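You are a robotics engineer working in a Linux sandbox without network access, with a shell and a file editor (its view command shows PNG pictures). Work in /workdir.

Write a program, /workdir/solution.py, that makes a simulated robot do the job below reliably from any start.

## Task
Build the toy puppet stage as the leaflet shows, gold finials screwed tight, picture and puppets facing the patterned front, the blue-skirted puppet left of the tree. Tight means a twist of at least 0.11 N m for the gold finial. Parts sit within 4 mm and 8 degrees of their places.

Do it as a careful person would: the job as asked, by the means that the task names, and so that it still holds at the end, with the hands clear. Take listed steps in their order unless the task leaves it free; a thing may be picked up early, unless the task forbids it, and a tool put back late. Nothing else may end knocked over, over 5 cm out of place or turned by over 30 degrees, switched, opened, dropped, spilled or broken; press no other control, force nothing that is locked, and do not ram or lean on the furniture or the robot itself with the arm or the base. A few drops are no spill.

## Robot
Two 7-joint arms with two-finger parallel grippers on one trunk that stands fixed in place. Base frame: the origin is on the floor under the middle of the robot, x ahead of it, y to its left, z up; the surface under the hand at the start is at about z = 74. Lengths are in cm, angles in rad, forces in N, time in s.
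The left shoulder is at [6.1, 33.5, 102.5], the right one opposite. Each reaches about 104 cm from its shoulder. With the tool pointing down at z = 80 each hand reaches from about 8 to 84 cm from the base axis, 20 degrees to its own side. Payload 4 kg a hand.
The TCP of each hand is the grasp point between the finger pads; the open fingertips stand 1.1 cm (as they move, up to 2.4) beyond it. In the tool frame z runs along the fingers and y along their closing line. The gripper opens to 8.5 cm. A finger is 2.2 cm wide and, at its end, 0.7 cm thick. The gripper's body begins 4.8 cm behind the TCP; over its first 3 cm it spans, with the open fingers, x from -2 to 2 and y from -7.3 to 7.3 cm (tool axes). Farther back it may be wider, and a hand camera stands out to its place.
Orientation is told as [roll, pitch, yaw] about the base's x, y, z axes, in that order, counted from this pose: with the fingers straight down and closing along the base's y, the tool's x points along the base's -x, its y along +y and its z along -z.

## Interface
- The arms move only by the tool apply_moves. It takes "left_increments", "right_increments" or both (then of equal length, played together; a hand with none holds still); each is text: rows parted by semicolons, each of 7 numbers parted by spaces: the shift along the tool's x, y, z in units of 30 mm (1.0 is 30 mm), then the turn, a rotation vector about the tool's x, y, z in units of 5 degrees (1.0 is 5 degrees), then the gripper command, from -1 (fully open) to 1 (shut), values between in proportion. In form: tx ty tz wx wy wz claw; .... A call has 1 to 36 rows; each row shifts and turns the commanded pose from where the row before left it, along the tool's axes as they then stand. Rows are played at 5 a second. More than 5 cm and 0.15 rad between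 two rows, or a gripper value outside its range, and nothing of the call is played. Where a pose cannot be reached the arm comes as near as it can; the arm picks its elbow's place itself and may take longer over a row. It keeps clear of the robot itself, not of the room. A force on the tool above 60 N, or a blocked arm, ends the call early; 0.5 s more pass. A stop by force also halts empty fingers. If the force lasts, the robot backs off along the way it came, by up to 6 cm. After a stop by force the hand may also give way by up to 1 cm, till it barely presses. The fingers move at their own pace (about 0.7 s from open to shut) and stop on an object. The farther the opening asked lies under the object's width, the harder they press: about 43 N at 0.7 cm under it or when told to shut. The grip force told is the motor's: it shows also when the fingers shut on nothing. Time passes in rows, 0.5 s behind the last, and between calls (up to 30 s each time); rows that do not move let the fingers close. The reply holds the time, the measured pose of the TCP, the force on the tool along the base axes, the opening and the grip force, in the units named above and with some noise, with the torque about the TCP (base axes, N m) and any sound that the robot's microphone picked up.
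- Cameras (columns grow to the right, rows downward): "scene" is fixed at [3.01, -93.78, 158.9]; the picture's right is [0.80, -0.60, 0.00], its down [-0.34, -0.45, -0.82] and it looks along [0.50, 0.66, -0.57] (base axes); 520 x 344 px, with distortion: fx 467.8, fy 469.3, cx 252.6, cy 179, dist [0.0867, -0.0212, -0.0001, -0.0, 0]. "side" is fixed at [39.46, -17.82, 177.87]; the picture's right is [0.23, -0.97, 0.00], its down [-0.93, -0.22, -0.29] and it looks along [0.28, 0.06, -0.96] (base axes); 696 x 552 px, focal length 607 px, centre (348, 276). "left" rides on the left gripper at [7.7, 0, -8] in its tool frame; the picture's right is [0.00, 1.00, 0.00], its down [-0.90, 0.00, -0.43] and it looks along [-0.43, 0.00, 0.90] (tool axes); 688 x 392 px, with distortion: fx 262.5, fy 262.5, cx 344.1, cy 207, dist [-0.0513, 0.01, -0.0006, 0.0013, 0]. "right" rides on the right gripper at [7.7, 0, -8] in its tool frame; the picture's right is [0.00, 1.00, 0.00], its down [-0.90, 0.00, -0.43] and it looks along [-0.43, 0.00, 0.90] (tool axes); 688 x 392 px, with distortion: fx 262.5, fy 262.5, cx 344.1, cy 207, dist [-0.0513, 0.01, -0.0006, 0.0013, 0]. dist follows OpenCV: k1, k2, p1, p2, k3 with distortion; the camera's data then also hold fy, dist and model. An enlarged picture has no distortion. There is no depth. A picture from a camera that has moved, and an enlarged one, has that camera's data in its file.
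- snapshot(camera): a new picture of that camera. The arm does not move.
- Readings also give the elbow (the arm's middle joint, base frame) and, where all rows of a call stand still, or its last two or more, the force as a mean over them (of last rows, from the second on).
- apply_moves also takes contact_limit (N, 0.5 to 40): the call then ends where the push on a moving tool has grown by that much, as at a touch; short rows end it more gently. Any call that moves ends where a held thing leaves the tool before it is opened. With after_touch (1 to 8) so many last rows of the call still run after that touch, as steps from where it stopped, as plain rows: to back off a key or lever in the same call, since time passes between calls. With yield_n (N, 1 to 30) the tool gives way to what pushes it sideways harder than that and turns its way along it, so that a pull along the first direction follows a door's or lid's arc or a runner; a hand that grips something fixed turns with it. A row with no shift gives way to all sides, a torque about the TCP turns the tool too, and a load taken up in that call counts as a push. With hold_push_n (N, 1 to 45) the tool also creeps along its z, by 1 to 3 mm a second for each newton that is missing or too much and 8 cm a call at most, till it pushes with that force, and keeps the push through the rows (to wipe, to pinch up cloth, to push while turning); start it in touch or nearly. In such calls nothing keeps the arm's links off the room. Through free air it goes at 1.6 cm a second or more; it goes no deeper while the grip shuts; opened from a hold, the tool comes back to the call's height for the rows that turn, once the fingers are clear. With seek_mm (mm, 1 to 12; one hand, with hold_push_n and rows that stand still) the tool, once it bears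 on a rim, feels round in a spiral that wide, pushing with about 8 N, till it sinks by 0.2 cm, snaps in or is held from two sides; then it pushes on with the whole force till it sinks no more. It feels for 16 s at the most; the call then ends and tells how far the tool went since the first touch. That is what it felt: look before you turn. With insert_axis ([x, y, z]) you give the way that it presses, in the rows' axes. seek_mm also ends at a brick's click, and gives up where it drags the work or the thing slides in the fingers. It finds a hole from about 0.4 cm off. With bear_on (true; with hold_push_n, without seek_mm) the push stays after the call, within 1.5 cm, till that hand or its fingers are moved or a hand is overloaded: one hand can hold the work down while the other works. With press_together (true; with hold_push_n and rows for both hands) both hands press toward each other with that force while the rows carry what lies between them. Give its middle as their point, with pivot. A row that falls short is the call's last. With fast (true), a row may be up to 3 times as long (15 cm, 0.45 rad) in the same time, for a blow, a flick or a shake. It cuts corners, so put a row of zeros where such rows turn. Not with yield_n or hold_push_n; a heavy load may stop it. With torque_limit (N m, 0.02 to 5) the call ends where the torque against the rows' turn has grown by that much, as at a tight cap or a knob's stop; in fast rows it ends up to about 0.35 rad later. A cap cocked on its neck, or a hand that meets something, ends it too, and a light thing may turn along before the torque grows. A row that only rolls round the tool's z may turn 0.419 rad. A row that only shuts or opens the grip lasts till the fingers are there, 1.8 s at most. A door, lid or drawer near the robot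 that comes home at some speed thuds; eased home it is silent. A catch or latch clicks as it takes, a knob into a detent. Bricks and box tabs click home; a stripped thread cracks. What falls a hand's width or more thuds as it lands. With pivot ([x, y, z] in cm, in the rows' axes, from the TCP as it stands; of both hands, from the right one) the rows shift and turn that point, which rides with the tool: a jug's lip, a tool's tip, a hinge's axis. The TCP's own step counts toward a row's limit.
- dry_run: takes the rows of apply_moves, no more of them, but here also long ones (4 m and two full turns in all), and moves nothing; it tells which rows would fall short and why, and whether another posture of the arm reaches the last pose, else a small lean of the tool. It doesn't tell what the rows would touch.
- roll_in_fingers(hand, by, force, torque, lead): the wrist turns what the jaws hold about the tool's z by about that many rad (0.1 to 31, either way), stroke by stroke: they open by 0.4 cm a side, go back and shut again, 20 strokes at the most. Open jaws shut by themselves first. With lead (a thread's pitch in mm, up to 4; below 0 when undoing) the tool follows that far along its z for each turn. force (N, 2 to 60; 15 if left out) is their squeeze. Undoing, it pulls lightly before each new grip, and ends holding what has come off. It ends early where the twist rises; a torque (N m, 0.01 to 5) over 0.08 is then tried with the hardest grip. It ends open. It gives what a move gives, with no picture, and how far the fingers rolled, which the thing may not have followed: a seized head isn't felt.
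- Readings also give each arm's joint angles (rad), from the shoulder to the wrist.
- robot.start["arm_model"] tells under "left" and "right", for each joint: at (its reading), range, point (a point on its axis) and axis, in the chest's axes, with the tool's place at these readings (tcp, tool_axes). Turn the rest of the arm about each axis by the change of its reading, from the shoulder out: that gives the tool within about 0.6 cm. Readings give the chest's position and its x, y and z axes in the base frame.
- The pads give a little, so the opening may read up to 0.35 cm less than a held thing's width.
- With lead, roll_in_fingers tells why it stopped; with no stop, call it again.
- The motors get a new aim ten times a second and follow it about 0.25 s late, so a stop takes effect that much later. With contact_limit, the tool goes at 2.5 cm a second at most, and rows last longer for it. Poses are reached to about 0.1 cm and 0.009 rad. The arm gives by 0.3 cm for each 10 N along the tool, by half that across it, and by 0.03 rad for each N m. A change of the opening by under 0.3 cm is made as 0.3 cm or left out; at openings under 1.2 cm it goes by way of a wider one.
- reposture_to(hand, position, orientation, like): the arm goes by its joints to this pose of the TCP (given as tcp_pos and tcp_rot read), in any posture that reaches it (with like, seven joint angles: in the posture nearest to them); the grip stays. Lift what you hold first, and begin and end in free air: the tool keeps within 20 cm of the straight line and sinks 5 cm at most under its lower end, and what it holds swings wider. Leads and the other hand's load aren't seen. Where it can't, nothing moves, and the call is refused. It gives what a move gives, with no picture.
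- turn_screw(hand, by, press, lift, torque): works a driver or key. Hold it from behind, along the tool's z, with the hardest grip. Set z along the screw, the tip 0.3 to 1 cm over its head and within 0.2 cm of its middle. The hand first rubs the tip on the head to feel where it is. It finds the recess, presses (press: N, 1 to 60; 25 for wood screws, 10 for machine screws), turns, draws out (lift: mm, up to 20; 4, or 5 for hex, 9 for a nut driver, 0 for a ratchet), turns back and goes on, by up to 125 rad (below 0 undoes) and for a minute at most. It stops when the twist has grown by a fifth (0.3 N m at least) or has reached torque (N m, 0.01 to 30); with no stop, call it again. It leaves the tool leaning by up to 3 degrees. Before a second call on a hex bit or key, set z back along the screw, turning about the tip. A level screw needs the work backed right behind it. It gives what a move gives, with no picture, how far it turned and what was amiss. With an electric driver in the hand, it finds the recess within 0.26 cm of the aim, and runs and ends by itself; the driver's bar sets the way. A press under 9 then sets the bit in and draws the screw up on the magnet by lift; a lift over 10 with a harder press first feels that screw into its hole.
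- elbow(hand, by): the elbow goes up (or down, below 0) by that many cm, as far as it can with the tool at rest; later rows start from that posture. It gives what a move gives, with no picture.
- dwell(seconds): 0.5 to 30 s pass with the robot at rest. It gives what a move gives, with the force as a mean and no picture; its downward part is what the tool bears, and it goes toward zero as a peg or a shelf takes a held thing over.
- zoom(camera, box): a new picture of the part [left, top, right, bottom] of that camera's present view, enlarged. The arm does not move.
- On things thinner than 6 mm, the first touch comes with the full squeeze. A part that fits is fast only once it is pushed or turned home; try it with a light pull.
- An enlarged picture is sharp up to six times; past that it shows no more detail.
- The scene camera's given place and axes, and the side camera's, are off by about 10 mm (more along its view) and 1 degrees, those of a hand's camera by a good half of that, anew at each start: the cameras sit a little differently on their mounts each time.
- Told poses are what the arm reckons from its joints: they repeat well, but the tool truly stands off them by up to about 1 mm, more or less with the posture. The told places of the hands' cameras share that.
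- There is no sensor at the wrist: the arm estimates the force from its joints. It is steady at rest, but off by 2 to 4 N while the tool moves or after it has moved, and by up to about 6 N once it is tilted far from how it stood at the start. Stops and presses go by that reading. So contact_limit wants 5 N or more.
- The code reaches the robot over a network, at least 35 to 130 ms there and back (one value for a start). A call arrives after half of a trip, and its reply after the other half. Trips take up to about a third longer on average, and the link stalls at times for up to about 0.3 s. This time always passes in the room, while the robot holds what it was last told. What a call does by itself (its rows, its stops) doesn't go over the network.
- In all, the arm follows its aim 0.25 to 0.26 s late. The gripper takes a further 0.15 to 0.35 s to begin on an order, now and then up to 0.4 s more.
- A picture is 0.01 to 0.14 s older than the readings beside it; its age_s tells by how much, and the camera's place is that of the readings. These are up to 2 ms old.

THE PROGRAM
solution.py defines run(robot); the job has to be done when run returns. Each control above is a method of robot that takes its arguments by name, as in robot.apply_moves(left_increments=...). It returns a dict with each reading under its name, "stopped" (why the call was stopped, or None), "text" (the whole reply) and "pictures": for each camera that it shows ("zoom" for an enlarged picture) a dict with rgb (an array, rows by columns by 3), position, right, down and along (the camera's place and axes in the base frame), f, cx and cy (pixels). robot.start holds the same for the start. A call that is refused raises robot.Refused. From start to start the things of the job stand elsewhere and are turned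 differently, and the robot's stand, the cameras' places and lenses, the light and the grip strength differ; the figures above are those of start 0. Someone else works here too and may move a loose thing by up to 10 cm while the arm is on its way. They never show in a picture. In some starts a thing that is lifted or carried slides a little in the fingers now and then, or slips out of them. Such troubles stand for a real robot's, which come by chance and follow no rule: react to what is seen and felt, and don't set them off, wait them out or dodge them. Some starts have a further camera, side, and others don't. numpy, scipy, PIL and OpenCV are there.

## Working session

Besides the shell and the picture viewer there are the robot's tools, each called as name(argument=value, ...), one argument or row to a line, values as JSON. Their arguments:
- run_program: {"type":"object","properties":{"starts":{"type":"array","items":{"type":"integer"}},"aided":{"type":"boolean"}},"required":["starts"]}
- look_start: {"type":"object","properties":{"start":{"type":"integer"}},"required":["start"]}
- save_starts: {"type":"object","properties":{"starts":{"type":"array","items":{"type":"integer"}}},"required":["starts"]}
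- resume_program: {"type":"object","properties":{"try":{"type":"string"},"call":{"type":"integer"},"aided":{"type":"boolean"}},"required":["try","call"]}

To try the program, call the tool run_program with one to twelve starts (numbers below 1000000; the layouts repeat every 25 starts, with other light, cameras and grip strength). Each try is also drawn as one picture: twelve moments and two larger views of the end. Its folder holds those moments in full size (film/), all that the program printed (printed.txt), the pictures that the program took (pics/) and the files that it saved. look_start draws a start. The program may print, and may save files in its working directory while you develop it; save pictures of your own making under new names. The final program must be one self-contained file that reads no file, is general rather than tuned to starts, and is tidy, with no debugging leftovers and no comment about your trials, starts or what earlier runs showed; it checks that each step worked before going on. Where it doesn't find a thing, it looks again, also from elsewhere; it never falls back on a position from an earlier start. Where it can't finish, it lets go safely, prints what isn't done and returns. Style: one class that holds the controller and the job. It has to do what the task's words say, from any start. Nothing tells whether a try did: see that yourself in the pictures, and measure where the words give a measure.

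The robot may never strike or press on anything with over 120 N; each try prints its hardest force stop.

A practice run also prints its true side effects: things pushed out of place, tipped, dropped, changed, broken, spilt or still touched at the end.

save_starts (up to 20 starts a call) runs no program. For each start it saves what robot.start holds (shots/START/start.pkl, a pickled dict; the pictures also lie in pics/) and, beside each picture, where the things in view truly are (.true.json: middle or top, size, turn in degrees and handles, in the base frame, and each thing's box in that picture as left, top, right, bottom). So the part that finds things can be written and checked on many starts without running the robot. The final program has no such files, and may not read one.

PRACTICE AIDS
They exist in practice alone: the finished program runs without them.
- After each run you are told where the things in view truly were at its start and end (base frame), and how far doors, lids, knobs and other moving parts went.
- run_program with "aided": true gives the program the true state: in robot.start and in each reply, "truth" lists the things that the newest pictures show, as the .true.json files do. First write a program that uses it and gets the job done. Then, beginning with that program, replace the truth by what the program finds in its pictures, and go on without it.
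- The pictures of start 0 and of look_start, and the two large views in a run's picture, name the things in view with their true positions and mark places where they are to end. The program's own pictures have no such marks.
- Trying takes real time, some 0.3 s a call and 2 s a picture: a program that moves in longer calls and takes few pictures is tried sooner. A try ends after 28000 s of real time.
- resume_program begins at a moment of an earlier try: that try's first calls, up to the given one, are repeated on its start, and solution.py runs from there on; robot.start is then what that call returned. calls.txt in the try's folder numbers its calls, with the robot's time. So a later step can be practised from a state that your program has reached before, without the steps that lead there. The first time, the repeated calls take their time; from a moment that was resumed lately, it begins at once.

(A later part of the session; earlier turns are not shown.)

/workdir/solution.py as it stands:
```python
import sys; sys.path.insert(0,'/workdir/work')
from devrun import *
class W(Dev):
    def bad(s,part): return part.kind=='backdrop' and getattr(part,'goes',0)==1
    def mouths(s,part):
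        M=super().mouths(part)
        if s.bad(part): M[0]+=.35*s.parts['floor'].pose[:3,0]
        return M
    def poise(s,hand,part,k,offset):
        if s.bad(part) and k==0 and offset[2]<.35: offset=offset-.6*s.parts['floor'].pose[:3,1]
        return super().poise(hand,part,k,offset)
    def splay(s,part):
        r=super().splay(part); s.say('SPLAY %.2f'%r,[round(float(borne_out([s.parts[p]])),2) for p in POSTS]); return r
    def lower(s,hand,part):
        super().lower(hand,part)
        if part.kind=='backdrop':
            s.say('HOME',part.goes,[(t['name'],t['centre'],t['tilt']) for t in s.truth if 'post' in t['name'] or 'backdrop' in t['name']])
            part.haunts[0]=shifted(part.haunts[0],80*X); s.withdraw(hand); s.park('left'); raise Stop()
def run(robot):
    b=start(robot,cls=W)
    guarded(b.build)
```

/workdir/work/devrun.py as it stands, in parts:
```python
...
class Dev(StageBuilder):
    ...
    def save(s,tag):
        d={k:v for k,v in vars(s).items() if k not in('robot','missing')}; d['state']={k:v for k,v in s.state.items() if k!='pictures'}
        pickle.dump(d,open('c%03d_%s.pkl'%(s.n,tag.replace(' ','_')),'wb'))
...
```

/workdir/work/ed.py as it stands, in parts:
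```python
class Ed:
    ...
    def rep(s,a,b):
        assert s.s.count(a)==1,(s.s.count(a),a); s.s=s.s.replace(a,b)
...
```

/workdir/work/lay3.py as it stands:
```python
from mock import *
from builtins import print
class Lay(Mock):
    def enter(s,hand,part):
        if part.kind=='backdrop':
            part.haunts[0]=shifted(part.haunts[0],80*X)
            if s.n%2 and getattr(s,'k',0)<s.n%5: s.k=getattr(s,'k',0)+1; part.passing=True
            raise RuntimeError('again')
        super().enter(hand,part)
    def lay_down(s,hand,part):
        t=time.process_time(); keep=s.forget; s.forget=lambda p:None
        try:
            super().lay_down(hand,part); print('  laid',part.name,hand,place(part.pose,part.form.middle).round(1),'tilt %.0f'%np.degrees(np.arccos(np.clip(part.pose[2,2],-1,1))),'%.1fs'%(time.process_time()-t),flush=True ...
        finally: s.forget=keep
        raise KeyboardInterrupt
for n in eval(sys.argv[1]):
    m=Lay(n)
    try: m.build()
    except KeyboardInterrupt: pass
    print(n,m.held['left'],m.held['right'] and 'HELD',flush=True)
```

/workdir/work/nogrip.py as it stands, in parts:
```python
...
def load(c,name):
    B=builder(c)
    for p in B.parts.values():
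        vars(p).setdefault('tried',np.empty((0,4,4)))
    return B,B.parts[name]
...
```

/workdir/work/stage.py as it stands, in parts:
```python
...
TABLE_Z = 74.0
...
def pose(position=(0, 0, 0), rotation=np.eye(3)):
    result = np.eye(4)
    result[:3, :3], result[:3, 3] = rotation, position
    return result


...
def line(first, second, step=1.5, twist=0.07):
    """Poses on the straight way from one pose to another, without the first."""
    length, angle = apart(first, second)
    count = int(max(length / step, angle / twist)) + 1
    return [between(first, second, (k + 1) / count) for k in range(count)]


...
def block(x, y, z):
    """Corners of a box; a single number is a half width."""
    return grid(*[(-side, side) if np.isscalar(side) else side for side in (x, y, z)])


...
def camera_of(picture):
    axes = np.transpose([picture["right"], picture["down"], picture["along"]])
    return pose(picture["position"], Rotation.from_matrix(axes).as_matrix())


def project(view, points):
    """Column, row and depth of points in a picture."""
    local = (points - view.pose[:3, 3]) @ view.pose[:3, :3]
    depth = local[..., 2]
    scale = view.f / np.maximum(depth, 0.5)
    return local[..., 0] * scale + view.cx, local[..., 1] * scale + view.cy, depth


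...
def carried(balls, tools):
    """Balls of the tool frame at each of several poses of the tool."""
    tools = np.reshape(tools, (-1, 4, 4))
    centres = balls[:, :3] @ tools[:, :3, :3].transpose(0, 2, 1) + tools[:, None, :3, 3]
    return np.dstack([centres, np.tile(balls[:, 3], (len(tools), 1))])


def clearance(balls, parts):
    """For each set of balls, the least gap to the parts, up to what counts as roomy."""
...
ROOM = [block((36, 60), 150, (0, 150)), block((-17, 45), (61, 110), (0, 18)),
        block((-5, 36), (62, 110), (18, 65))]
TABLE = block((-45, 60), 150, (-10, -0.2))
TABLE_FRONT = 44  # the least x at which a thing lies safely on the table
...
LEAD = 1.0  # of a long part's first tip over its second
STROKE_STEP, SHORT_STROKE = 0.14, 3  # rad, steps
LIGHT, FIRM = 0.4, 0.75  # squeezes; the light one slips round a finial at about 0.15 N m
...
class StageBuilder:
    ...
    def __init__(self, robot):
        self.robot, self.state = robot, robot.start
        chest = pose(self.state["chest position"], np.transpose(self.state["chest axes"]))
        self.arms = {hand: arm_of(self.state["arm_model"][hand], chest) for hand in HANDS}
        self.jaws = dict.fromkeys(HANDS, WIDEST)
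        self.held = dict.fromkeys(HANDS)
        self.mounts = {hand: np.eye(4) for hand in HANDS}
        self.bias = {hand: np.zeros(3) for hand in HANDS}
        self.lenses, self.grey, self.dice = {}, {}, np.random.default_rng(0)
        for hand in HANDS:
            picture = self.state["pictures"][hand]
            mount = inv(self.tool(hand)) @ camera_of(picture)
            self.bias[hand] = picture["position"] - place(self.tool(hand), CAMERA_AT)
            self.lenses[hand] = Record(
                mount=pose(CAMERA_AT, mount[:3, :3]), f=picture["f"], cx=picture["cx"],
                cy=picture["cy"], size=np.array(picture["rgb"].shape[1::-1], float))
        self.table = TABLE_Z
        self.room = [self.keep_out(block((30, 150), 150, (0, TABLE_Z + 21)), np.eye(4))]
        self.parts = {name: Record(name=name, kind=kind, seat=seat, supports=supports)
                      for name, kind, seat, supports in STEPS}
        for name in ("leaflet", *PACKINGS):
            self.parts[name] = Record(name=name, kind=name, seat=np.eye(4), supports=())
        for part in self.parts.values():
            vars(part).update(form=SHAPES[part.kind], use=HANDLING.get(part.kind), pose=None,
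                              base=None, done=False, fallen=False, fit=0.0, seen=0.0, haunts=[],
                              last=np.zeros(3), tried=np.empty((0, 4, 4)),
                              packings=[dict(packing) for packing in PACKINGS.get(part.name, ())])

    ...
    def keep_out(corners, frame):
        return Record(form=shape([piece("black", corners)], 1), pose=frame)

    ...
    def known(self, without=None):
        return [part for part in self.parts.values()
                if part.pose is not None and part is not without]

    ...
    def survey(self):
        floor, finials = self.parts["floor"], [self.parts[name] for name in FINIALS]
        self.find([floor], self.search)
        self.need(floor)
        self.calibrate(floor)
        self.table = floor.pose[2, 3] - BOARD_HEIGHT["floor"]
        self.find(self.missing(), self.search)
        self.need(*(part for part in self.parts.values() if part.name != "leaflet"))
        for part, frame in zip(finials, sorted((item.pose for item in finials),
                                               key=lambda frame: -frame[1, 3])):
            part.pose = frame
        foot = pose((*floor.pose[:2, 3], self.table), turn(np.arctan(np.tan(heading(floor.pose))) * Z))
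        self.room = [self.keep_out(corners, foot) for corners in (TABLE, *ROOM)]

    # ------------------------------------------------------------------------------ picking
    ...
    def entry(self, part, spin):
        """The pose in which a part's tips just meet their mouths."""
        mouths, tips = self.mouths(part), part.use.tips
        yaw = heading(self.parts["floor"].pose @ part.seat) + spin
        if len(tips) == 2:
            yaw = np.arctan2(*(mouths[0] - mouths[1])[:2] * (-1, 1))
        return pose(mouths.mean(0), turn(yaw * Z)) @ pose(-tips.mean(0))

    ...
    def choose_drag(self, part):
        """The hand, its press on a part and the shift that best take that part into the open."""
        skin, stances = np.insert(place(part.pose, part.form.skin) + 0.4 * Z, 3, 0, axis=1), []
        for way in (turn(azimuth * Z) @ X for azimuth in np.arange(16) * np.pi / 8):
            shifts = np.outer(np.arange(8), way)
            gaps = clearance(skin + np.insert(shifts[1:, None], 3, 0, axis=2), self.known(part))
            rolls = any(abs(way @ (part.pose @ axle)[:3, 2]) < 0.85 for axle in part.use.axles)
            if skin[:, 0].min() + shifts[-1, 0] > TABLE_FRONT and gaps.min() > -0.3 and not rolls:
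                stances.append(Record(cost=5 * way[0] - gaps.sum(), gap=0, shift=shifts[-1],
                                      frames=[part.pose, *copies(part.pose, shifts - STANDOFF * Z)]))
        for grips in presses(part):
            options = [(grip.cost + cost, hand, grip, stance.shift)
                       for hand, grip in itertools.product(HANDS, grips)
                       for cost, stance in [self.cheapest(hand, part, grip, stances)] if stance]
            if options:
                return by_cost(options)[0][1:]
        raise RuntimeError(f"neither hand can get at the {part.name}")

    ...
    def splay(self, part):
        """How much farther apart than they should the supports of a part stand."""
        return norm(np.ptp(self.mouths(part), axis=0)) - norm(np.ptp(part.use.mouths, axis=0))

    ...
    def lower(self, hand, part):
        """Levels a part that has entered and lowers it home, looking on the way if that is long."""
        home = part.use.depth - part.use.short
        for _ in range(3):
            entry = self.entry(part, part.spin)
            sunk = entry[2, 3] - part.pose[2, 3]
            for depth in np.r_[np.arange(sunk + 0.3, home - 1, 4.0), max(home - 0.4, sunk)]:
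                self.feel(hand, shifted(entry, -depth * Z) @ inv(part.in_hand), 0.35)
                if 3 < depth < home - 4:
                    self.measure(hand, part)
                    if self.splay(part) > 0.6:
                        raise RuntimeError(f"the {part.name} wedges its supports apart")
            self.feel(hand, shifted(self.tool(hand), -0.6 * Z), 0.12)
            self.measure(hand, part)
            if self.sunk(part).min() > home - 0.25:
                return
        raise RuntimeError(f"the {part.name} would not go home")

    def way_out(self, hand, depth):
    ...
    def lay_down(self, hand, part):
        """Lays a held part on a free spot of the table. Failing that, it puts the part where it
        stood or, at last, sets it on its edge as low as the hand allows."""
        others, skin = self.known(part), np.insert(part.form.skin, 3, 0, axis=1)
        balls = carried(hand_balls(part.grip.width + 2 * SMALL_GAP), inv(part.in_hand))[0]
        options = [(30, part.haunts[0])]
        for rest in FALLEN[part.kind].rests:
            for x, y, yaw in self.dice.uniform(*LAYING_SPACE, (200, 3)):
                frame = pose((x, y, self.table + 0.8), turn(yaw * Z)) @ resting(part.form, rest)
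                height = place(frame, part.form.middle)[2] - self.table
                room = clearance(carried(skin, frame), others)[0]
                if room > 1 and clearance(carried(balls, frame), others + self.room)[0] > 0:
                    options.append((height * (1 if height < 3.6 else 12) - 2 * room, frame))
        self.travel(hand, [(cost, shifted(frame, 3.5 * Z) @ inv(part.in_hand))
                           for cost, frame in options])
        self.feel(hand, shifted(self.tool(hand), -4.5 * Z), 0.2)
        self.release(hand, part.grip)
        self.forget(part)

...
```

```bash
cd /workdir; cp work/final_055.py solution.py; for s in 812 802 820; do echo == $s; sed -n '/install backdrop/,$p' runs/056_start$s/log.txt | grep -v "fit/\|trial/\|watch\|set_jaws" | cut -c1-250; done; cat work/m0.txt
```

```text
== 812
130  163.2  install backdrop
130  163.2   pick backdrop
130  163.2    choose_grip backdrop right passing False gap 1.20 cost 2.7 at [ 0.   3.3 11.3] z [ 0.    0.34 -0.94] x [-0.   0.9  0.3]
132  170.3    TRUTH yellow paint tin [93.1, -56.3, 76.5] -59.0 0
140  180.7   park left
142  191.6   enter right backdrop
148  198.1    measure right backdrop tips-mouths [[-3.3, 0.39, 1.29], [-3.51, 0.27, 0.51]] part [ 1.07  0.32 15.91] [ 1.9 -0.2 -1. ] force [-0.6, 0.1, 1.0]
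159  206.8    measure right backdrop tips-mouths [[-0.02, 0.11, 1.37], [0.09, -0.01, 0.42]] part [ 4.47  0.05 15.91] [ 2.3  0.1 -0.5] force [-1.0, 1.3, 1.2]
168  213.8    measure right backdrop tips-mouths [[-0.04, 0.16, 0.52], [0.1, -0.01, -0.49]] part [ 4.45  0.1  15.03] [ 2.5  0.1 -0.5] force [-0.4, 0.6, 0.9]
177  218.5    measure right backdrop tips-mouths [[-0.03, -0.08, 0.32], [-0.0, -0.18, -0.49]] part [ 4.37 -0.14 14.93] [ 2. -0. -1.] force [-1.8, 1.1, 0.5]
186  224.9    measure right backdrop tips-mouths [[0.04, -0.55, -0.57], [0.05, -0.32, -1.38]] part [ 4.42 -0.59 14.06] [ 1.9 -0.  -1. ] force [-1.4, 1.6, 0.4]
186  224.9   lower right backdrop
191  230.4    measure right backdrop tips-mouths [[-0.02, -0.62, -5.37], [-0.0, -0.16, -5.28]] part [ 4.41 -0.24  9.71] [-0.2 -0.1 -0.9] force [0.0, 1.0, 0.6]
191  230.4    SPLAY 0.72 [0.71, 0.77]
191  230.4  TROUBLE the backdrop wedges its supports apart lower<lower<install<persist
191  230.4  recover 
191  230.4   retreat left
191  230.4   retreat right
192  235.2    park right
203  246.5   find 
203  246.5   find 
203  246.5  install backdrop
204  251.7   enter right backdrop
216  262.2    measure right backdrop tips-mouths [[-3.19, 0.09, 0.98], [-3.14, -0.02, 0.99]] part [ 1.09  0.03 16.  ] [-0.  -0.2  0.3] force [-0.6, -1.4, 1.4]
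227  274.4    measure right backdrop tips-mouths [[0.12, 0.09, 1.42], [0.22, -0.0, 0.48]] part [ 4.42  0.03 15.96] [ 2.3 -0.6  0.3] force [-1.4, 1.7, 2.1]
233  278.6    measure right backdrop tips-mouths [[-0.1, 0.09, 0.37], [0.1, -0.07, -0.58]] part [ 4.2   0.01 14.91] [ 2.3 -0.6  0.4] force [-0.2, 0.5, 1.2]
242  283.2    measure right backdrop tips-mouths [[0.01, 0.02, 0.48], [0.06, -0.15, -0.59]] part [ 4.22 -0.05 14.96] [ 2.6  0.3 -0.1] force [-0.2, 0.4, 1.6]
254  292.4    measure right backdrop tips-mouths [[0.02, -0.04, -0.52], [0.08, -0.17, -1.6]] part [ 4.22 -0.12 13.96] [ 2.6  0.4 -0.1] force [0.6, 0.6, -0.2]
254  292.4   lower right backdrop
260  297.9    measure right backdrop tips-mouths [[-0.05, -0.05, -5.42], [0.01, -0.09, -5.31]] part [ 4.07 -0.14  9.66] [-0.3  0.2 -0.1] force [-0.7, -0.6, 1.1]
260  297.9    SPLAY 0.23 [0.72, 0.74]
265  301.8    measure right backdrop tips-mouths [[0.04, 0.08, -9.48], [-0.03, -0.01, -9.31]] part [4.19 0.02 5.64] [-0.4  0.2 -0.3] force [0.1, -1.4, 1.4]
265  301.8    SPLAY 0.17 [0.72, 0.69]
272  309.1    measure right backdrop tips-mouths [[0.08, 0.07, -15.04], [0.04, -0.09, -15.06]] part [ 4.23 -0.   -0.01] [ 0.1 -0.2 -0.3] force [-1.8, 1.5, 4.5]
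272  309.1   HOME 2 [('grooved stage post', [73.7, 0.7, 84.4], 0), ('grooved stage post', [69.5, -24.0, 84.4], 0), ('painted backdrop', [71.6, -11.7, 83.8], 0), ('post holder', [79.6, 19.1, 75.1], 0)]
272  309.1   withdraw right
272  309.1    retreat right
273  316.9     park right
274  321.1    park left
277  339.7    release right
279  344.8       > apply_moves  ['heard: thud'] ('right', [-0.2, 0.4, 2.6])
279  344.8    forget backdrop
279  344.8    park right
280  348.8   park left
281  350.4  stop
281  350.4  end: cpu 47 s, real 754 s, mem 239 MB
== 802
135  175.3  install backdrop
135  175.3   pick backdrop
135  175.3    choose_grip backdrop right passing False gap 1.20 cost 2.0 at [ 0.   0.6 13.7] z [ 0.    0.5  -0.87] x [-0.   0.9  0.5]
137  182.0    TRUTH yellow paint tin [93.1, -56.3, 76.5] -59.0 0
145  191.2   park left
147  200.2   enter right backdrop
153  206.9    measure right backdrop tips-mouths [[-3.43, 0.63, 0.7], [-3.48, 0.46, 0.03]] part [ 0.91  0.52 15.36] [ 1.6 -0.1 -0.9] force [-0.8, -0.2, -0.7]
165  218.9    measure right backdrop tips-mouths [[-0.1, 0.04, 1.34], [-0.16, -0.02, 0.41]] part [ 4.29  0.   15.88] [ 2.3  0.3 -0.7] force [-0.8, 0.6, 0.7]
176  227.0    measure right backdrop tips-mouths [[0.08, 0.05, 0.41], [0.02, -0.01, -0.5]] part [ 4.45 -0.   14.97] [ 2.2  0.3 -0.7] force [-1.0, 0.6, 0.7]
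182  229.1    measure right backdrop tips-mouths [[0.06, 0.03, 0.42], [0.07, -0.07, -0.65]] part [ 4.46 -0.03 14.89] [ 2.6 -0.4 -0.7] force [0.7, 1.5, 0.0]
192  236.4    measure right backdrop tips-mouths [[0.06, -0.57, -0.46], [0.13, -0.15, -1.59]] part [ 4.47 -0.62 13.99] [ 2.7 -0.3 -0.6] force [-0.6, 0.9, 0.1]
192  236.4   lower right backdrop
199  242.2    measure right backdrop tips-mouths [[-0.05, -0.55, -5.35], [0.01, -0.05, -5.33]] part [ 4.36 -0.34  9.69] [-0.  -0.1 -0.6] force [0.3, 1.2, 0.2]
199  242.2    SPLAY 0.76 [0.77, 0.77]
199  242.2  TROUBLE the backdrop wedges its supports apart lower<lower<install<persist
199  242.2  recover 
199  242.2   retreat left
199  242.2   retreat right
200  247.0    park right
211  257.4   find 
211  257.4   find 
211  257.4  install backdrop
212  262.3   enter right backdrop
223  273.3    measure right backdrop tips-mouths [[-3.32, -0.23, 0.96], [-3.15, -0.32, 1.03]] part [ 0.96 -0.31 16.01] [-0.2 -0.2  0.5] force [-0.3, 0.7, -0.2]
236  286.7    measure right backdrop tips-mouths [[0.08, 0.04, 1.46], [0.05, -0.04, 0.38]] part [ 4.23 -0.04 15.93] [ 2.6 -0.  -0.1] force [-1.5, 1.6, -0.2]
244  292.1    measure right backdrop tips-mouths [[0.07, 0.13, 0.56], [0.02, 0.05, -0.53]] part [ 4.23  0.05 15.02] [ 2.6 -0.  -0. ] force [-0.8, 1.8, -0.2]
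250  294.1    measure right backdrop tips-mouths [[-0.08, 0.02, 0.39], [0.08, -0.07, -0.69]] part [ 4.21 -0.06 14.85] [ 2.6 -0.   0.5] force [-0.8, 0.4, 0.5]
259  300.2    measure right backdrop tips-mouths [[-0.03, -0.12, -0.6], [0.06, -0.08, -1.49]] part [ 4.24 -0.19 13.96] [2.1 0.1 0.5] force [-0.3, 0.6, 0.3]
259  300.2   lower right backdrop
266  305.6    measure right backdrop tips-mouths [[0.03, -0.02, -5.48], [0.05, -0.13, -5.43]] part [ 4.3  -0.09  9.55] [-0.1 -0.3  0. ] force [-1.0, 0.9, 0.3]
266  305.6    SPLAY 0.15 [0.76, 0.75]
271  309.6    measure right backdrop tips-mouths [[0.02, 0.03, -9.22], [-0.0, -0.11, -9.24]] part [ 4.34 -0.06  5.78] [ 0.  -0.2  0.5] force [-0.9, 1.3, -0.6]
271  309.6    SPLAY 0.12 [0.72, 0.74]
274  317.0      > apply_moves stopped in row 6 (right hand): touch [] ('right', [-1.3, 0.3, 2.0])
278  317.0    measure right backdrop tips-mouths [[-0.04, 0.03, -15.02], [-0.01, -0.11, -15.03]] part [ 4.21 -0.06 -0.02] [0.  0.1 0.4] force [-1.3, 0.3, 2.0]
278  317.0   HOME 2 [('grooved stage post', [73.7, 0.6, 84.4], 0), ('grooved stage post', [69.7, -24.1, 84.5], 0), ('painted backdrop', [71.7, -11.8, 83.8], 0), ('post holder', [76.3, 17.5, 75.1], 0)]
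278  317.0   withdraw right
278  317.0    retreat right
279  324.7     park right
280  329.0    park left
283  346.6    release right
285  350.9       > apply_moves  ['heard: thud'] ('right', [-1.2, 1.4, 0.5])
285  350.9    forget backdrop
285  350.9    park right
286  355.5   park left
287  356.4  stop
287  356.4  end: cpu 50 s, real 762 s, mem 246 MB
== 820
126  174.8  install backdrop
126  174.8   pick backdrop
126  174.8    choose_grip backdrop right passing False gap 1.20 cost 1.3 at [ 0.   0.4 13.6] z [ 0.    0.34 -0.94] x [-0.   0.9  0.3]
131  184.6    TRUTH yellow paint tin [93.1, -56.3, 76.5] -59.0 0
136  192.1   park left
138  202.3   enter right backdrop
152  216.2    measure right backdrop tips-mouths [[-3.44, 0.23, 1.05], [-3.5, 0.03, 1.04]] part [ 0.94  0.12 16.06] [ 0.   0.  -0.9] force [-0.8, -0.8, -1.3]
161  222.8    measure right backdrop tips-mouths [[-0.03, 0.15, 1.38], [-0.06, -0.03, 0.32]] part [ 4.34  0.04 15.85] [ 2.6  0.2 -0.9] force [0.0, -1.0, -1.2]
171  229.3    measure right backdrop tips-mouths [[0.05, 0.16, 0.49], [0.04, -0.09, -0.52]] part [ 4.41  0.06 14.99] [ 2.4  0.1 -0.9] force [0.5, -1.5, -0.6]
181  239.9    measure right backdrop tips-mouths [[-0.03, 0.04, 0.52], [-0.02, -0.18, -0.48]] part [ 4.33 -0.09 15.02] [ 2.4  0.1 -0.9] force [-0.1, -1.0, -1.6]
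187  244.8    measure right backdrop tips-mouths [[-0.02, -0.59, -0.44], [0.01, -0.74, -1.45]] part [ 4.38 -0.71 14.06] [ 2.4  0.  -0.8] force [0.4, -0.6, -1.8]
187  244.8   lower right backdrop
190  250.5     TRUTH grooved stage post [73.8, 1.1, 84.5] -99.0 3
192  250.5    measure right backdrop tips-mouths [[-0.01, -0.68, -5.3], [-0.05, -0.1, -5.21]] part [ 4.38 -0.1   9.77] [-0.2  0.1 -1.2] force [0.1, -2.3, -1.3]
192  250.5    SPLAY 0.83 [0.58, 0.6]
192  250.5  TROUBLE the backdrop wedges its supports apart lower<lower<install<persist
192  250.5  recover 
192  250.5   retreat left
192  250.5   retreat right
193  255.2    park right
204  262.7   find 
204  262.7   find 
204  262.7  install backdrop
205  268.1   enter right backdrop
218  281.5    measure right backdrop tips-mouths [[-3.17, 0.24, 0.9], [-3.21, 0.15, 0.93]] part [ 1.02  0.18 15.93] [-0.1 -0.2 -0.1] force [2.1, 0.9, -0.9]
227  288.2    measure right backdrop tips-mouths [[-0.01, -0.09, 1.32], [0.04, -0.25, 0.28]] part [ 4.2  -0.16 15.81] [ 2.5  0.2 -0. ] force [-0.1, -2.1, -1.6]
239  296.8    measure right backdrop tips-mouths [[-0.06, 0.26, 0.5], [-0.05, 0.08, -0.61]] part [ 4.14  0.2  14.96] [ 2.7  0.1 -0. ] force [-1.2, -1.8, -0.9]
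246  299.1    measure right backdrop tips-mouths [[-0.01, 0.05, 0.43], [0.04, -0.11, -0.63]] part [ 4.2  -0.02 14.91] [2.5 0.2 0. ] force [-1.1, -0.9, -1.4]
258  307.7    measure right backdrop tips-mouths [[0.04, 0.08, -0.49], [0.07, -0.11, -1.62]] part [ 4.26  0.01 13.95] [ 2.7  0.2 -0. ] force [1.3, -2.1, -1.3]
258  307.7   lower right backdrop
262  313.6    measure right backdrop tips-mouths [[0.02, 0.07, -5.32], [0.12, -0.05, -5.41]] part [4.22 0.08 9.65] [0.2 0.1 0. ] force [0.9, 0.4, -2.4]
262  313.6    SPLAY 0.15 [0.74, 0.75]
265  317.4    measure right backdrop tips-mouths [[-0.0, 0.14, -9.21], [0.04, 0.13, -9.45]] part [4.19 0.19 5.69] [0.6 0.1 0. ] force [0.3, -1.2, -1.0]
265  317.4    SPLAY 0.25 [0.76, 0.68]
270  324.6    measure right backdrop tips-mouths [[0.03, 0.13, -14.8], [-0.02, 0.14, -15.16]] part [4.25 0.17 0.04] [0.8 0.  0.1] force [1.6, -1.6, 2.8]
270  324.6   HOME 2 [('grooved stage post', [73.8, 0.7, 84.5], 0), ('grooved stage post', [69.7, -24.0, 84.5], 0), ('painted backdrop', [71.8, -11.6, 83.9], 1), ('post holder', [75.6, 15.6, 75.1], 0)]
270  324.6   withdraw right
270  324.6    retreat right
271  332.3     park right
274  349.5    release right
276  353.9       > apply_moves  ['heard: thud, thud'] ('right', [0.6, -3.8, -0.3])
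276  353.9    forget backdrop
276  353.9    park right
278  360.6   park left
279  363.6  stop
279  363.6  end: cpu 46 s, real 763 s, mem 239 MB
0 sim 1124 s, calls 429 pics 289 cpu 26 strain 2.6 elbows 6 reps 0 13  
1 sim 1365 s, calls 432 pics 296 cpu 27 strain 3.4 elbows 14 reps 13 13  
2 sim 1325 s, calls 425 pics 285 cpu 29 strain 2.8 elbows 10 reps 13 13  
3 sim 1397 s, calls 428 pics 285 cpu 25 strain 2.9 elbows 15 reps 16 13  
4 sim 1188 s, calls 429 pics 284 cpu 25 strain 2.5 elbows 10 reps 3 13  
5 sim 1148 s, calls 434 pics 295 cpu 26 strain 2.7 elbows 8 reps 0 13  
6 sim 1442 s, calls 427 pics 290 cpu 27 strain 2.5 elbows 10 reps 21 13  
7 sim 1293 s, calls 421 pics 287 cpu 24 strain 3.4 elbows 14 reps 12 13  
8 sim 1326 s, calls 428 pics 286 cpu 29 strain 2.7 elbows 7 reps 13 13  
9 sim 1380 s, calls 426 pics 290 cpu 23 strain 2.5 elbows 10 reps 17 13  
10 sim 1181 s, calls 429 pics 285 cpu 27 strain 3.3 elbows 19 reps 0 13  
11 sim 1221 s, calls 432 pics 282 cpu 26 strain 2.5 elbows 16 reps 3 13  
12 sim 1124 s, calls 426 pics 287 cpu 24 strain 3.3 elbows 7 reps 0 13  
13 sim 1201 s, calls 431 pics 291 cpu 27 strain 2.6 elbows 11 reps 3 13  
14 sim 1175 s, calls 429 pics 290 cpu 25 strain 2.5 elbows 7 reps 3 13  
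15 sim 1514 s, calls 420 pics 284 cpu 26 strain 3.3 elbows 8 reps 29 13  
16 sim 1122 s, calls 427 pics 292 cpu 25 strain 3.3 elbows 8 reps 0 13  
17 sim 1296 s, calls 421 pics 289 cpu 20 strain 2.5 elbows 7 reps 13 13  
18 sim 1126 s, calls 426 pics 287 cpu 22 strain 2.5 elbows 12 reps 0 13  
19 sim 1343 s, calls 424 pics 286 cpu 23 strain 2.6 elbows 7 reps 15 13  
20 sim 1335 s, calls 424 pics 286 cpu 23 strain 2.6 elbows 15 reps 13 13  
21 sim 1139 s, calls 424 pics 282 cpu 25 strain 3.3 elbows 17 reps 0 13  
22 sim 1133 s, calls 428 pics 292 cpu 28 strain 3.3 elbows 11 reps 0 13  
23 sim 1219 s, calls 431 pics 290 cpu 27 strain 3.8 elbows 16 reps 3 13  
24 sim 1311 s, calls 426 pics 293 cpu 24 strain 2.6 elbows 8 reps 13 13  
```

View /workdir/runs/056_start820/film.png

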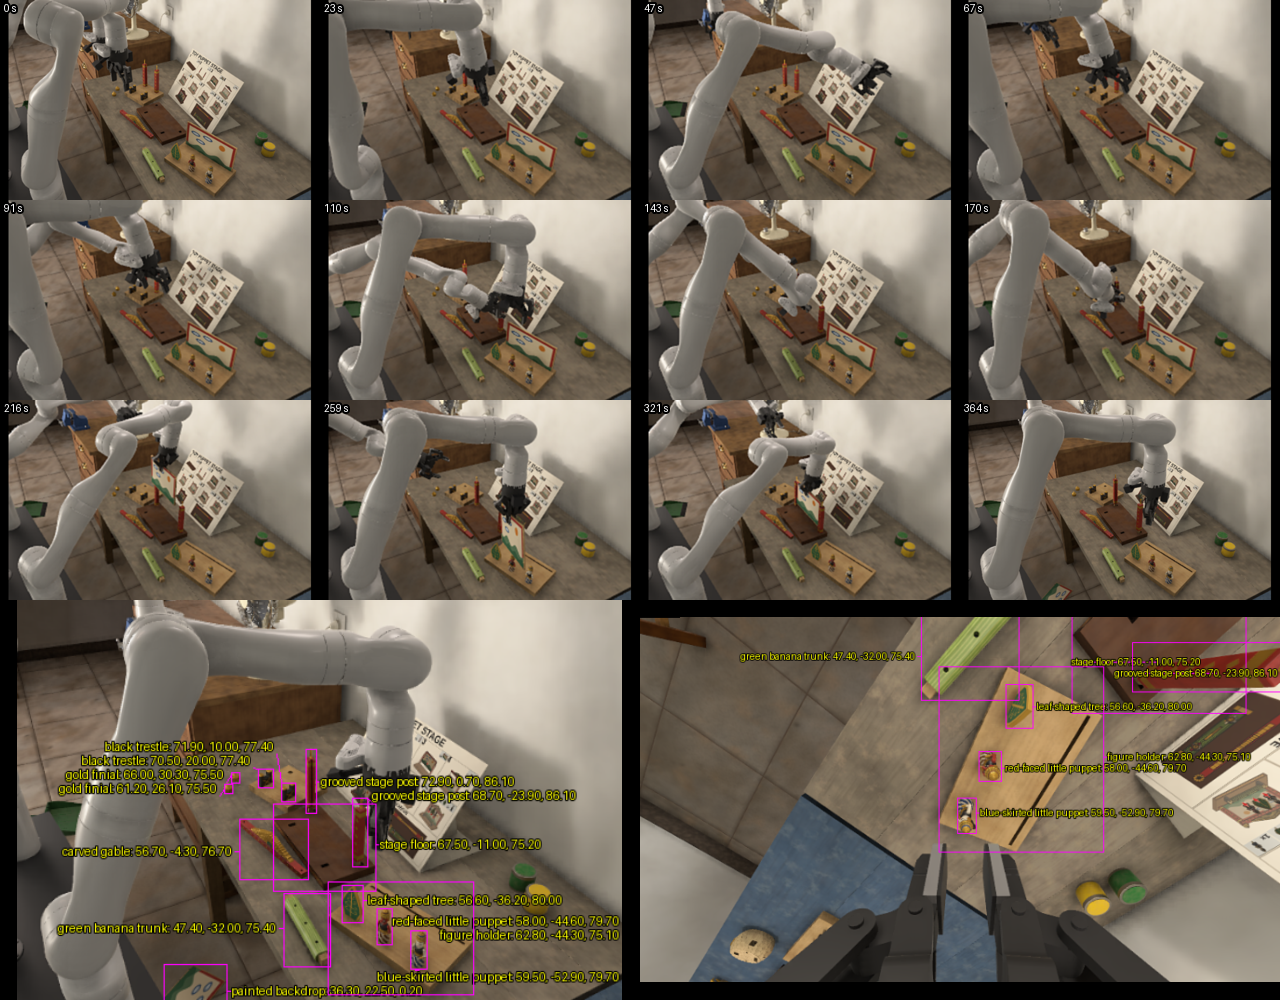

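```bash
cd /workdir/work; export OMP_NUM_THREADS=1 OPENBLAS_NUM_THREADS=1; python3 - <<'EOF'
from off import *
from PIL import Image,ImageDraw
ims=[]
for f in ['../runs/055_start812/pics/005_zoom','../runs/055_start812/pics/006_zoom']:
    j=json.load(open(f+'.json')); rgb=np.array(Image.open(f+'.png').convert('RGB'))
    v=Record(pose=camera_of(j),f=j['f'],cx=j['cx'],cy=j['cy'])
    xs=np.arange(110,20,-.125); ys=np.arange(60,-70,-.125)
    P=np.stack([*np.meshgrid(xs,ys,indexing='ij'),np.full((len(xs),len(ys)),74.)],-1).reshape(-1,3)
    c,r,d=project(v,P); im=cv2.remap(rgb,c.reshape(len(xs),-1).astype('f'),r.reshape(len(xs),-1).astype('f'),cv2.INTER_LINEAR)
    t=Image.fromarray(im); D=ImageDraw.Draw(t)
    for x in range(30,110,10): D.line([(0,(110-x)*8),(1040,(110-x)*8)],fill=(0,255,255)); D.text((2,(110-x)*8),str(x),fill=(255,255,0))
    for y in range(-60,60,10): D.line([((60-y)*8,0),((60-y)*8,720)],fill=(0,255,255)); D.text(((60-y)*8+2,2),str(y),fill=(255,255,0))
    ims.append(np.array(t))
Image.fromarray(np.vstack(ims)).save('m.png')
EOF
python3 - <<'EOF'
import glob,json,pickle
import numpy as np
for n in range(25):
    for f in glob.glob('/workdir/shots/%d/pics/*scene.true.json'%n):
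        T=json.load(open(f))['things']; print(n,[(t['centre'],t['yaw']) for t in T if t['name']=='stage floor'],end=' ')
EOF
grep -n "TABLE_FRONT\|LAYING_SPACE" src/*.py
```

```text
0 [([67.5, -11.0, 75.2], -99.0)] 1 [([67.5, -11.0, 75.2], -99.0)] 2 [([67.5, -11.0, 75.2], -99.0)] 3 [([67.5, -11.0, 75.2], -99.0)] 4 [([67.5, -11.0, 75.2], -99.0)] 5 [([67.5, -11.0, 75.2], -99.0)] 6 [([67.5, -11.0, 75.2], -99.0)] 7 [([67.5, -11.0, 75.2], -99.0)] 8 [([67.5, -11.0, 75.2], -99.0)] 9 [([67.5, -11.0, 75.2], -99.0)] 10 [([67.5, -11.0, 75.2], -99.0)] 11 [([67.5, -11.0, 75.2], -99.0)] 12 [([67.5, -11.0, 75.2], -99.0)] 13 [([67.5, -11.0, 75.2], -99.0)] 14 [([67.5, -11.0, 75.2], -99.0)] 15 [([67.5, -11.0, 75.2], -99.0)] 16 [([67.8, -10.8, 75.2], -99.0)] 17 [([67.5, -11.0, 75.2], -99.0)] 18 [([67.5, -11.0, 75.2], -99.0)] 19 [([67.5, -11.0, 75.2], -99.0)] 20 [([67.5, -11.0, 75.2], -99.0)] 21 [([67.5, -11.0, 75.2], -99.0)] 22 [([67.5, -11.0, 75.2], -99.0)] 23 [([67.5, -11.0, 75.2], -99.0)] 24 [([67.5, -11.0, 75.2], -99.0)] src/e_plan.py:209:TABLE_FRONT = 44  # the least x at which a thing lies safely on the table
src/e_plan.py:233:LAYING_SPACE = (50, -45, -np.pi), (70, 30, np.pi)  # x, y and turn
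src/f_job.py:776:            if skin[:, 0].min() + shifts[-1, 0] > TABLE_FRONT and gaps.min() > -0.3 and not rolls:
src/f_job.py:1043:            for x, y, yaw in self.dice.uniform(*LAYING_SPACE, (200, 3)):
```

View /workdir/work/m.png

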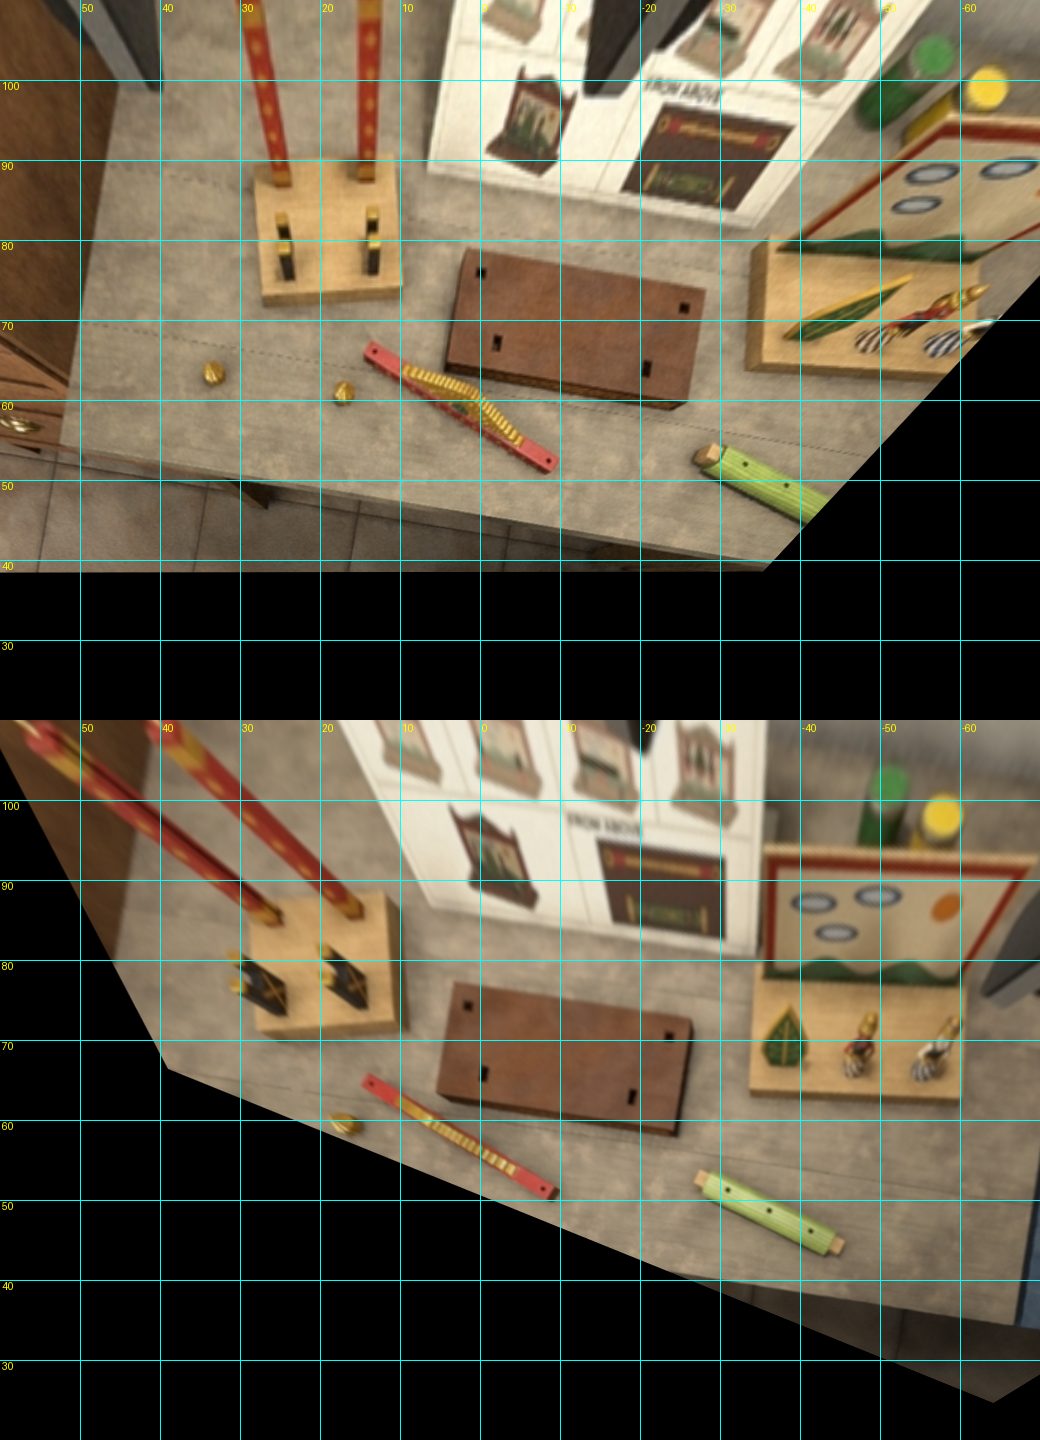

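```bash
cd /workdir/work; export OMP_NUM_THREADS=1 OPENBLAS_NUM_THREADS=1; cat > e2.py <<'EOF'
from ed import *
with Ed('src/e_plan.py') as e:
    e.rep('''TABLE_FRONT = 44  # the least x at which a thing lies safely on the table
''','''BRINK = block((-80, -21.5), 150, (-10, 30))  # the table's front edge and all beyond it
''')
    e.rep('''STROKE_STEP, SHORT''','''SPLAYED = 0.5  # the posts part by more than this when the backdrop rides beside a groove
DEEP = 10  # a backdrop that is drawn up from deeper than this may take the posts with it
STROKE_STEP, SHORT''')
with Ed('src/f_job.py') as e:
    e.rep('''        self.table = TABLE_Z
''','''        self.table, self.brink = TABLE_Z, None
''')
    e.rep('''        self.room = [self.keep_out(corners, foot) for corners in (TABLE, *ROOM)]
''','''        self.brink, *self.room = (self.keep_out(corners, foot) for corners in (BRINK, TABLE, *ROOM))
''')
    e.rep('''            gaps = clearance(skin + np.insert(shifts[1:, None], 3, 0, axis=2), self.known(part))
''','''            gaps = clearance(skin + np.insert(shifts[1:, None], 3, 0, axis=2),
                             [*self.known(part), self.brink])
''')
    e.rep("if skin[:, 0].min() + shifts[-1, 0] > TABLE_FRONT and gaps.min() > -0.3 and not rolls:","if gaps.min() > -0.3 and not rolls:")
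    e.rep("room = clearance(carried(skin, frame), others)[0]","room = clearance(carried(skin, frame), [*others, self.brink])[0]")
    e.rep("if self.splay(part) > 0.6:","if self.splay(part) > SPLAYED:")
    e.rep('''        """Levels a part that has entered and lowers it home, looking on the way if that is long."""''',
'''        """Levels a part that has entered and lowers it home, looking on the way if that is long.
        One that stops short, but is too deep in to be drawn out, is left to slide home when let go."""''')
    e.rep("if 3 < depth < home - 4:","if 3 < depth < min(DEEP, home - 1):")
    e.rep('''        raise RuntimeError(f"the {part.name} would not go home")
''','''        if entry[2, 3] - part.pose[2, 3] < DEEP:
            raise RuntimeError(f"the {part.name} would not go home")
''')
EOF
python3 e2.py; sh mk.sh; awk 'length>104' stage.py; grep -n "def lower" -A24 stage.py; sed -n '/^HANDLING/,/^}/p' stage.py; (python3 lay3.py "[12,1,4,6,2,8]" > m0.txt & python3 lay3.py "[9,13,17,19,20,23]" > m1.txt; wait); grep -v "TROUBLE again" m0.txt m1.txt | cut -c1-200
```

```text
2158:    def lower(self, hand, part):
2159-        """Levels a part that has entered and lowers it home, looking on the way if that is long.
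2160-        One that stops short, but is too deep in to be drawn out, is left to slide home when let go."""
2161-        home = part.use.depth - part.use.short
2162-        for _ in range(3):
2163-            entry = self.entry(part, part.spin)
2164-            sunk = entry[2, 3] - part.pose[2, 3]
2165-            for depth in np.r_[np.arange(sunk + 0.3, home - 1, 4.0), max(home - 0.4, sunk)]:
2166-                self.feel(hand, shifted(entry, -depth * Z) @ inv(part.in_hand), 0.35)
2167-                if 3 < depth < min(DEEP, home - 1):
2168-                    self.measure(hand, part)
2169-                    if self.splay(part) > SPLAYED:
2170-                        raise RuntimeError(f"the {part.name} wedges its supports apart")
2171-            self.feel(hand, shifted(self.tool(hand), -0.6 * Z), 0.12)
2172-            self.measure(hand, part)
2173-            if self.sunk(part).min() > home - 0.25:
2174-                return
2175-        if entry[2, 3] - part.pose[2, 3] < DEEP:
2176-            raise RuntimeError(f"the {part.name} would not go home")
2177-
2178-    def way_out(self, hand, depth):
2179-        """The path on which open fingers leave their work, leant away from what they would brush."""
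2180-        tool, options = self.tool(hand), []
2181-        for lean in grid(spaced(0.2, 0.1), spaced(0.2, 0.1), [0]):
2182-            start = within_reach(self.arms[hand], tool @ pose(rotation=turn(lean)))
HANDLING = {
    "post": handling([(0, 0, -1.7)], 1.7, pinches(
        "post", [Y, X], 2.0, [(0, 0, 9.5), (0, 0, 7), (0, 0, 12)], range(45, 136, 15), [1.8],
        best=45)),
    "backdrop": handling(both_ends(11.8, 0), 15, pinches(
        "backdrop", [X], 0.5, [(0, y, 14.8) for y in (0, 2, -2, 4, -4, 6, -6, 8, -8, 10, -10)],
        range(0, 61, 10), [3.8, 5, 6.2]), hover=(-3.5, 0, 1), inset=0.13),
    "gable": handling(both_ends(STUD_AT[1], 0), 2.8, pinches(
        "gable", [X], 1.3, [(0, 0, 3.7)], (0, 10, 20, 30, 40), [2, 0.7], 1.85), twins=2),
    "finial": handling([(0, 0, 0)], 1.2, pinches(
        "finial", [Y], 2.5, [(0, 0, 1.4)], (0, 15, 30, 40, 50), [1], 0.3), twins=12, short=0.5),
    "trestle": handling([(0, 0, -1.7)], 1.7, pinches(
        "trestle", [Y], 1.4, [(0, 0, 2.3)], (0, 15, 30, 45), [2], 0.6), twins=2),
    "trunk": handling(both_ends(TRESTLE_AT[1], -1.35), 2.25, pinches(
        "trunk", [OFF_THE_ARCH, X], 3.3, [(0, 0, 0), *both_ends(3, 0)], (0, 15, 30), [1.2], -0.85),
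        twins=2, hover=(-2, 0, 2), inset=0.06, axles=[pose(rotation=turn(np.pi / 2 * X))]),
    "tree": handling([(0, 0, -1.77)], 1.77, pinches(
        "tree", [X], 0.6, [(0, 0, 5.5)], (0, 15, 30, 45), [1.8])),
    "blue puppet": puppet_handling("blue puppet"), "red puppet": puppet_handling("red puppet"),
}
m0.txt:  laid backdrop right [ 51.6 -20.9  78.8] tilt 50 1.2s
m0.txt:12 None None
m0.txt:  laid backdrop right [67.9 28.4 78.8] tilt 50 1.4s
m0.txt:1 None None
m0.txt:  laid backdrop right [ 51.6 -20.9  78.8] tilt 50 1.1s
m0.txt:4 None None
m0.txt:  laid backdrop right [54.9  9.4 80.3] tilt 30 1.0s
m0.txt:6 None None
m0.txt:  laid backdrop right [ 51.6 -20.9  78.8] tilt 50 1.0s
m0.txt:2 None None
m0.txt:  laid backdrop right [57.9 14.3 80.3] tilt 30 1.0s
m0.txt:8 None None
m1.txt:  laid backdrop right [63.  18.1 80.3] tilt 30 1.0s
m1.txt:9 None None
m1.txt:  laid backdrop right [54.2 -6.5 80.3] tilt 30 1.1s
m1.txt:13 None None
m1.txt:  laid backdrop right [58.6 13.1 80.3] tilt 30 1.2s
m1.txt:17 None None
m1.txt:  laid backdrop right [ 53.9 -39.2  80.3] tilt 30 1.6s
m1.txt:19 None None
m1.txt:  laid backdrop right [54.9  9.4 80.3] tilt 30 1.2s
m1.txt:20 None None
m1.txt:  laid backdrop right [63.4 16.3 78.8] tilt 50 1.2s
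m1.txt:23 None None
```

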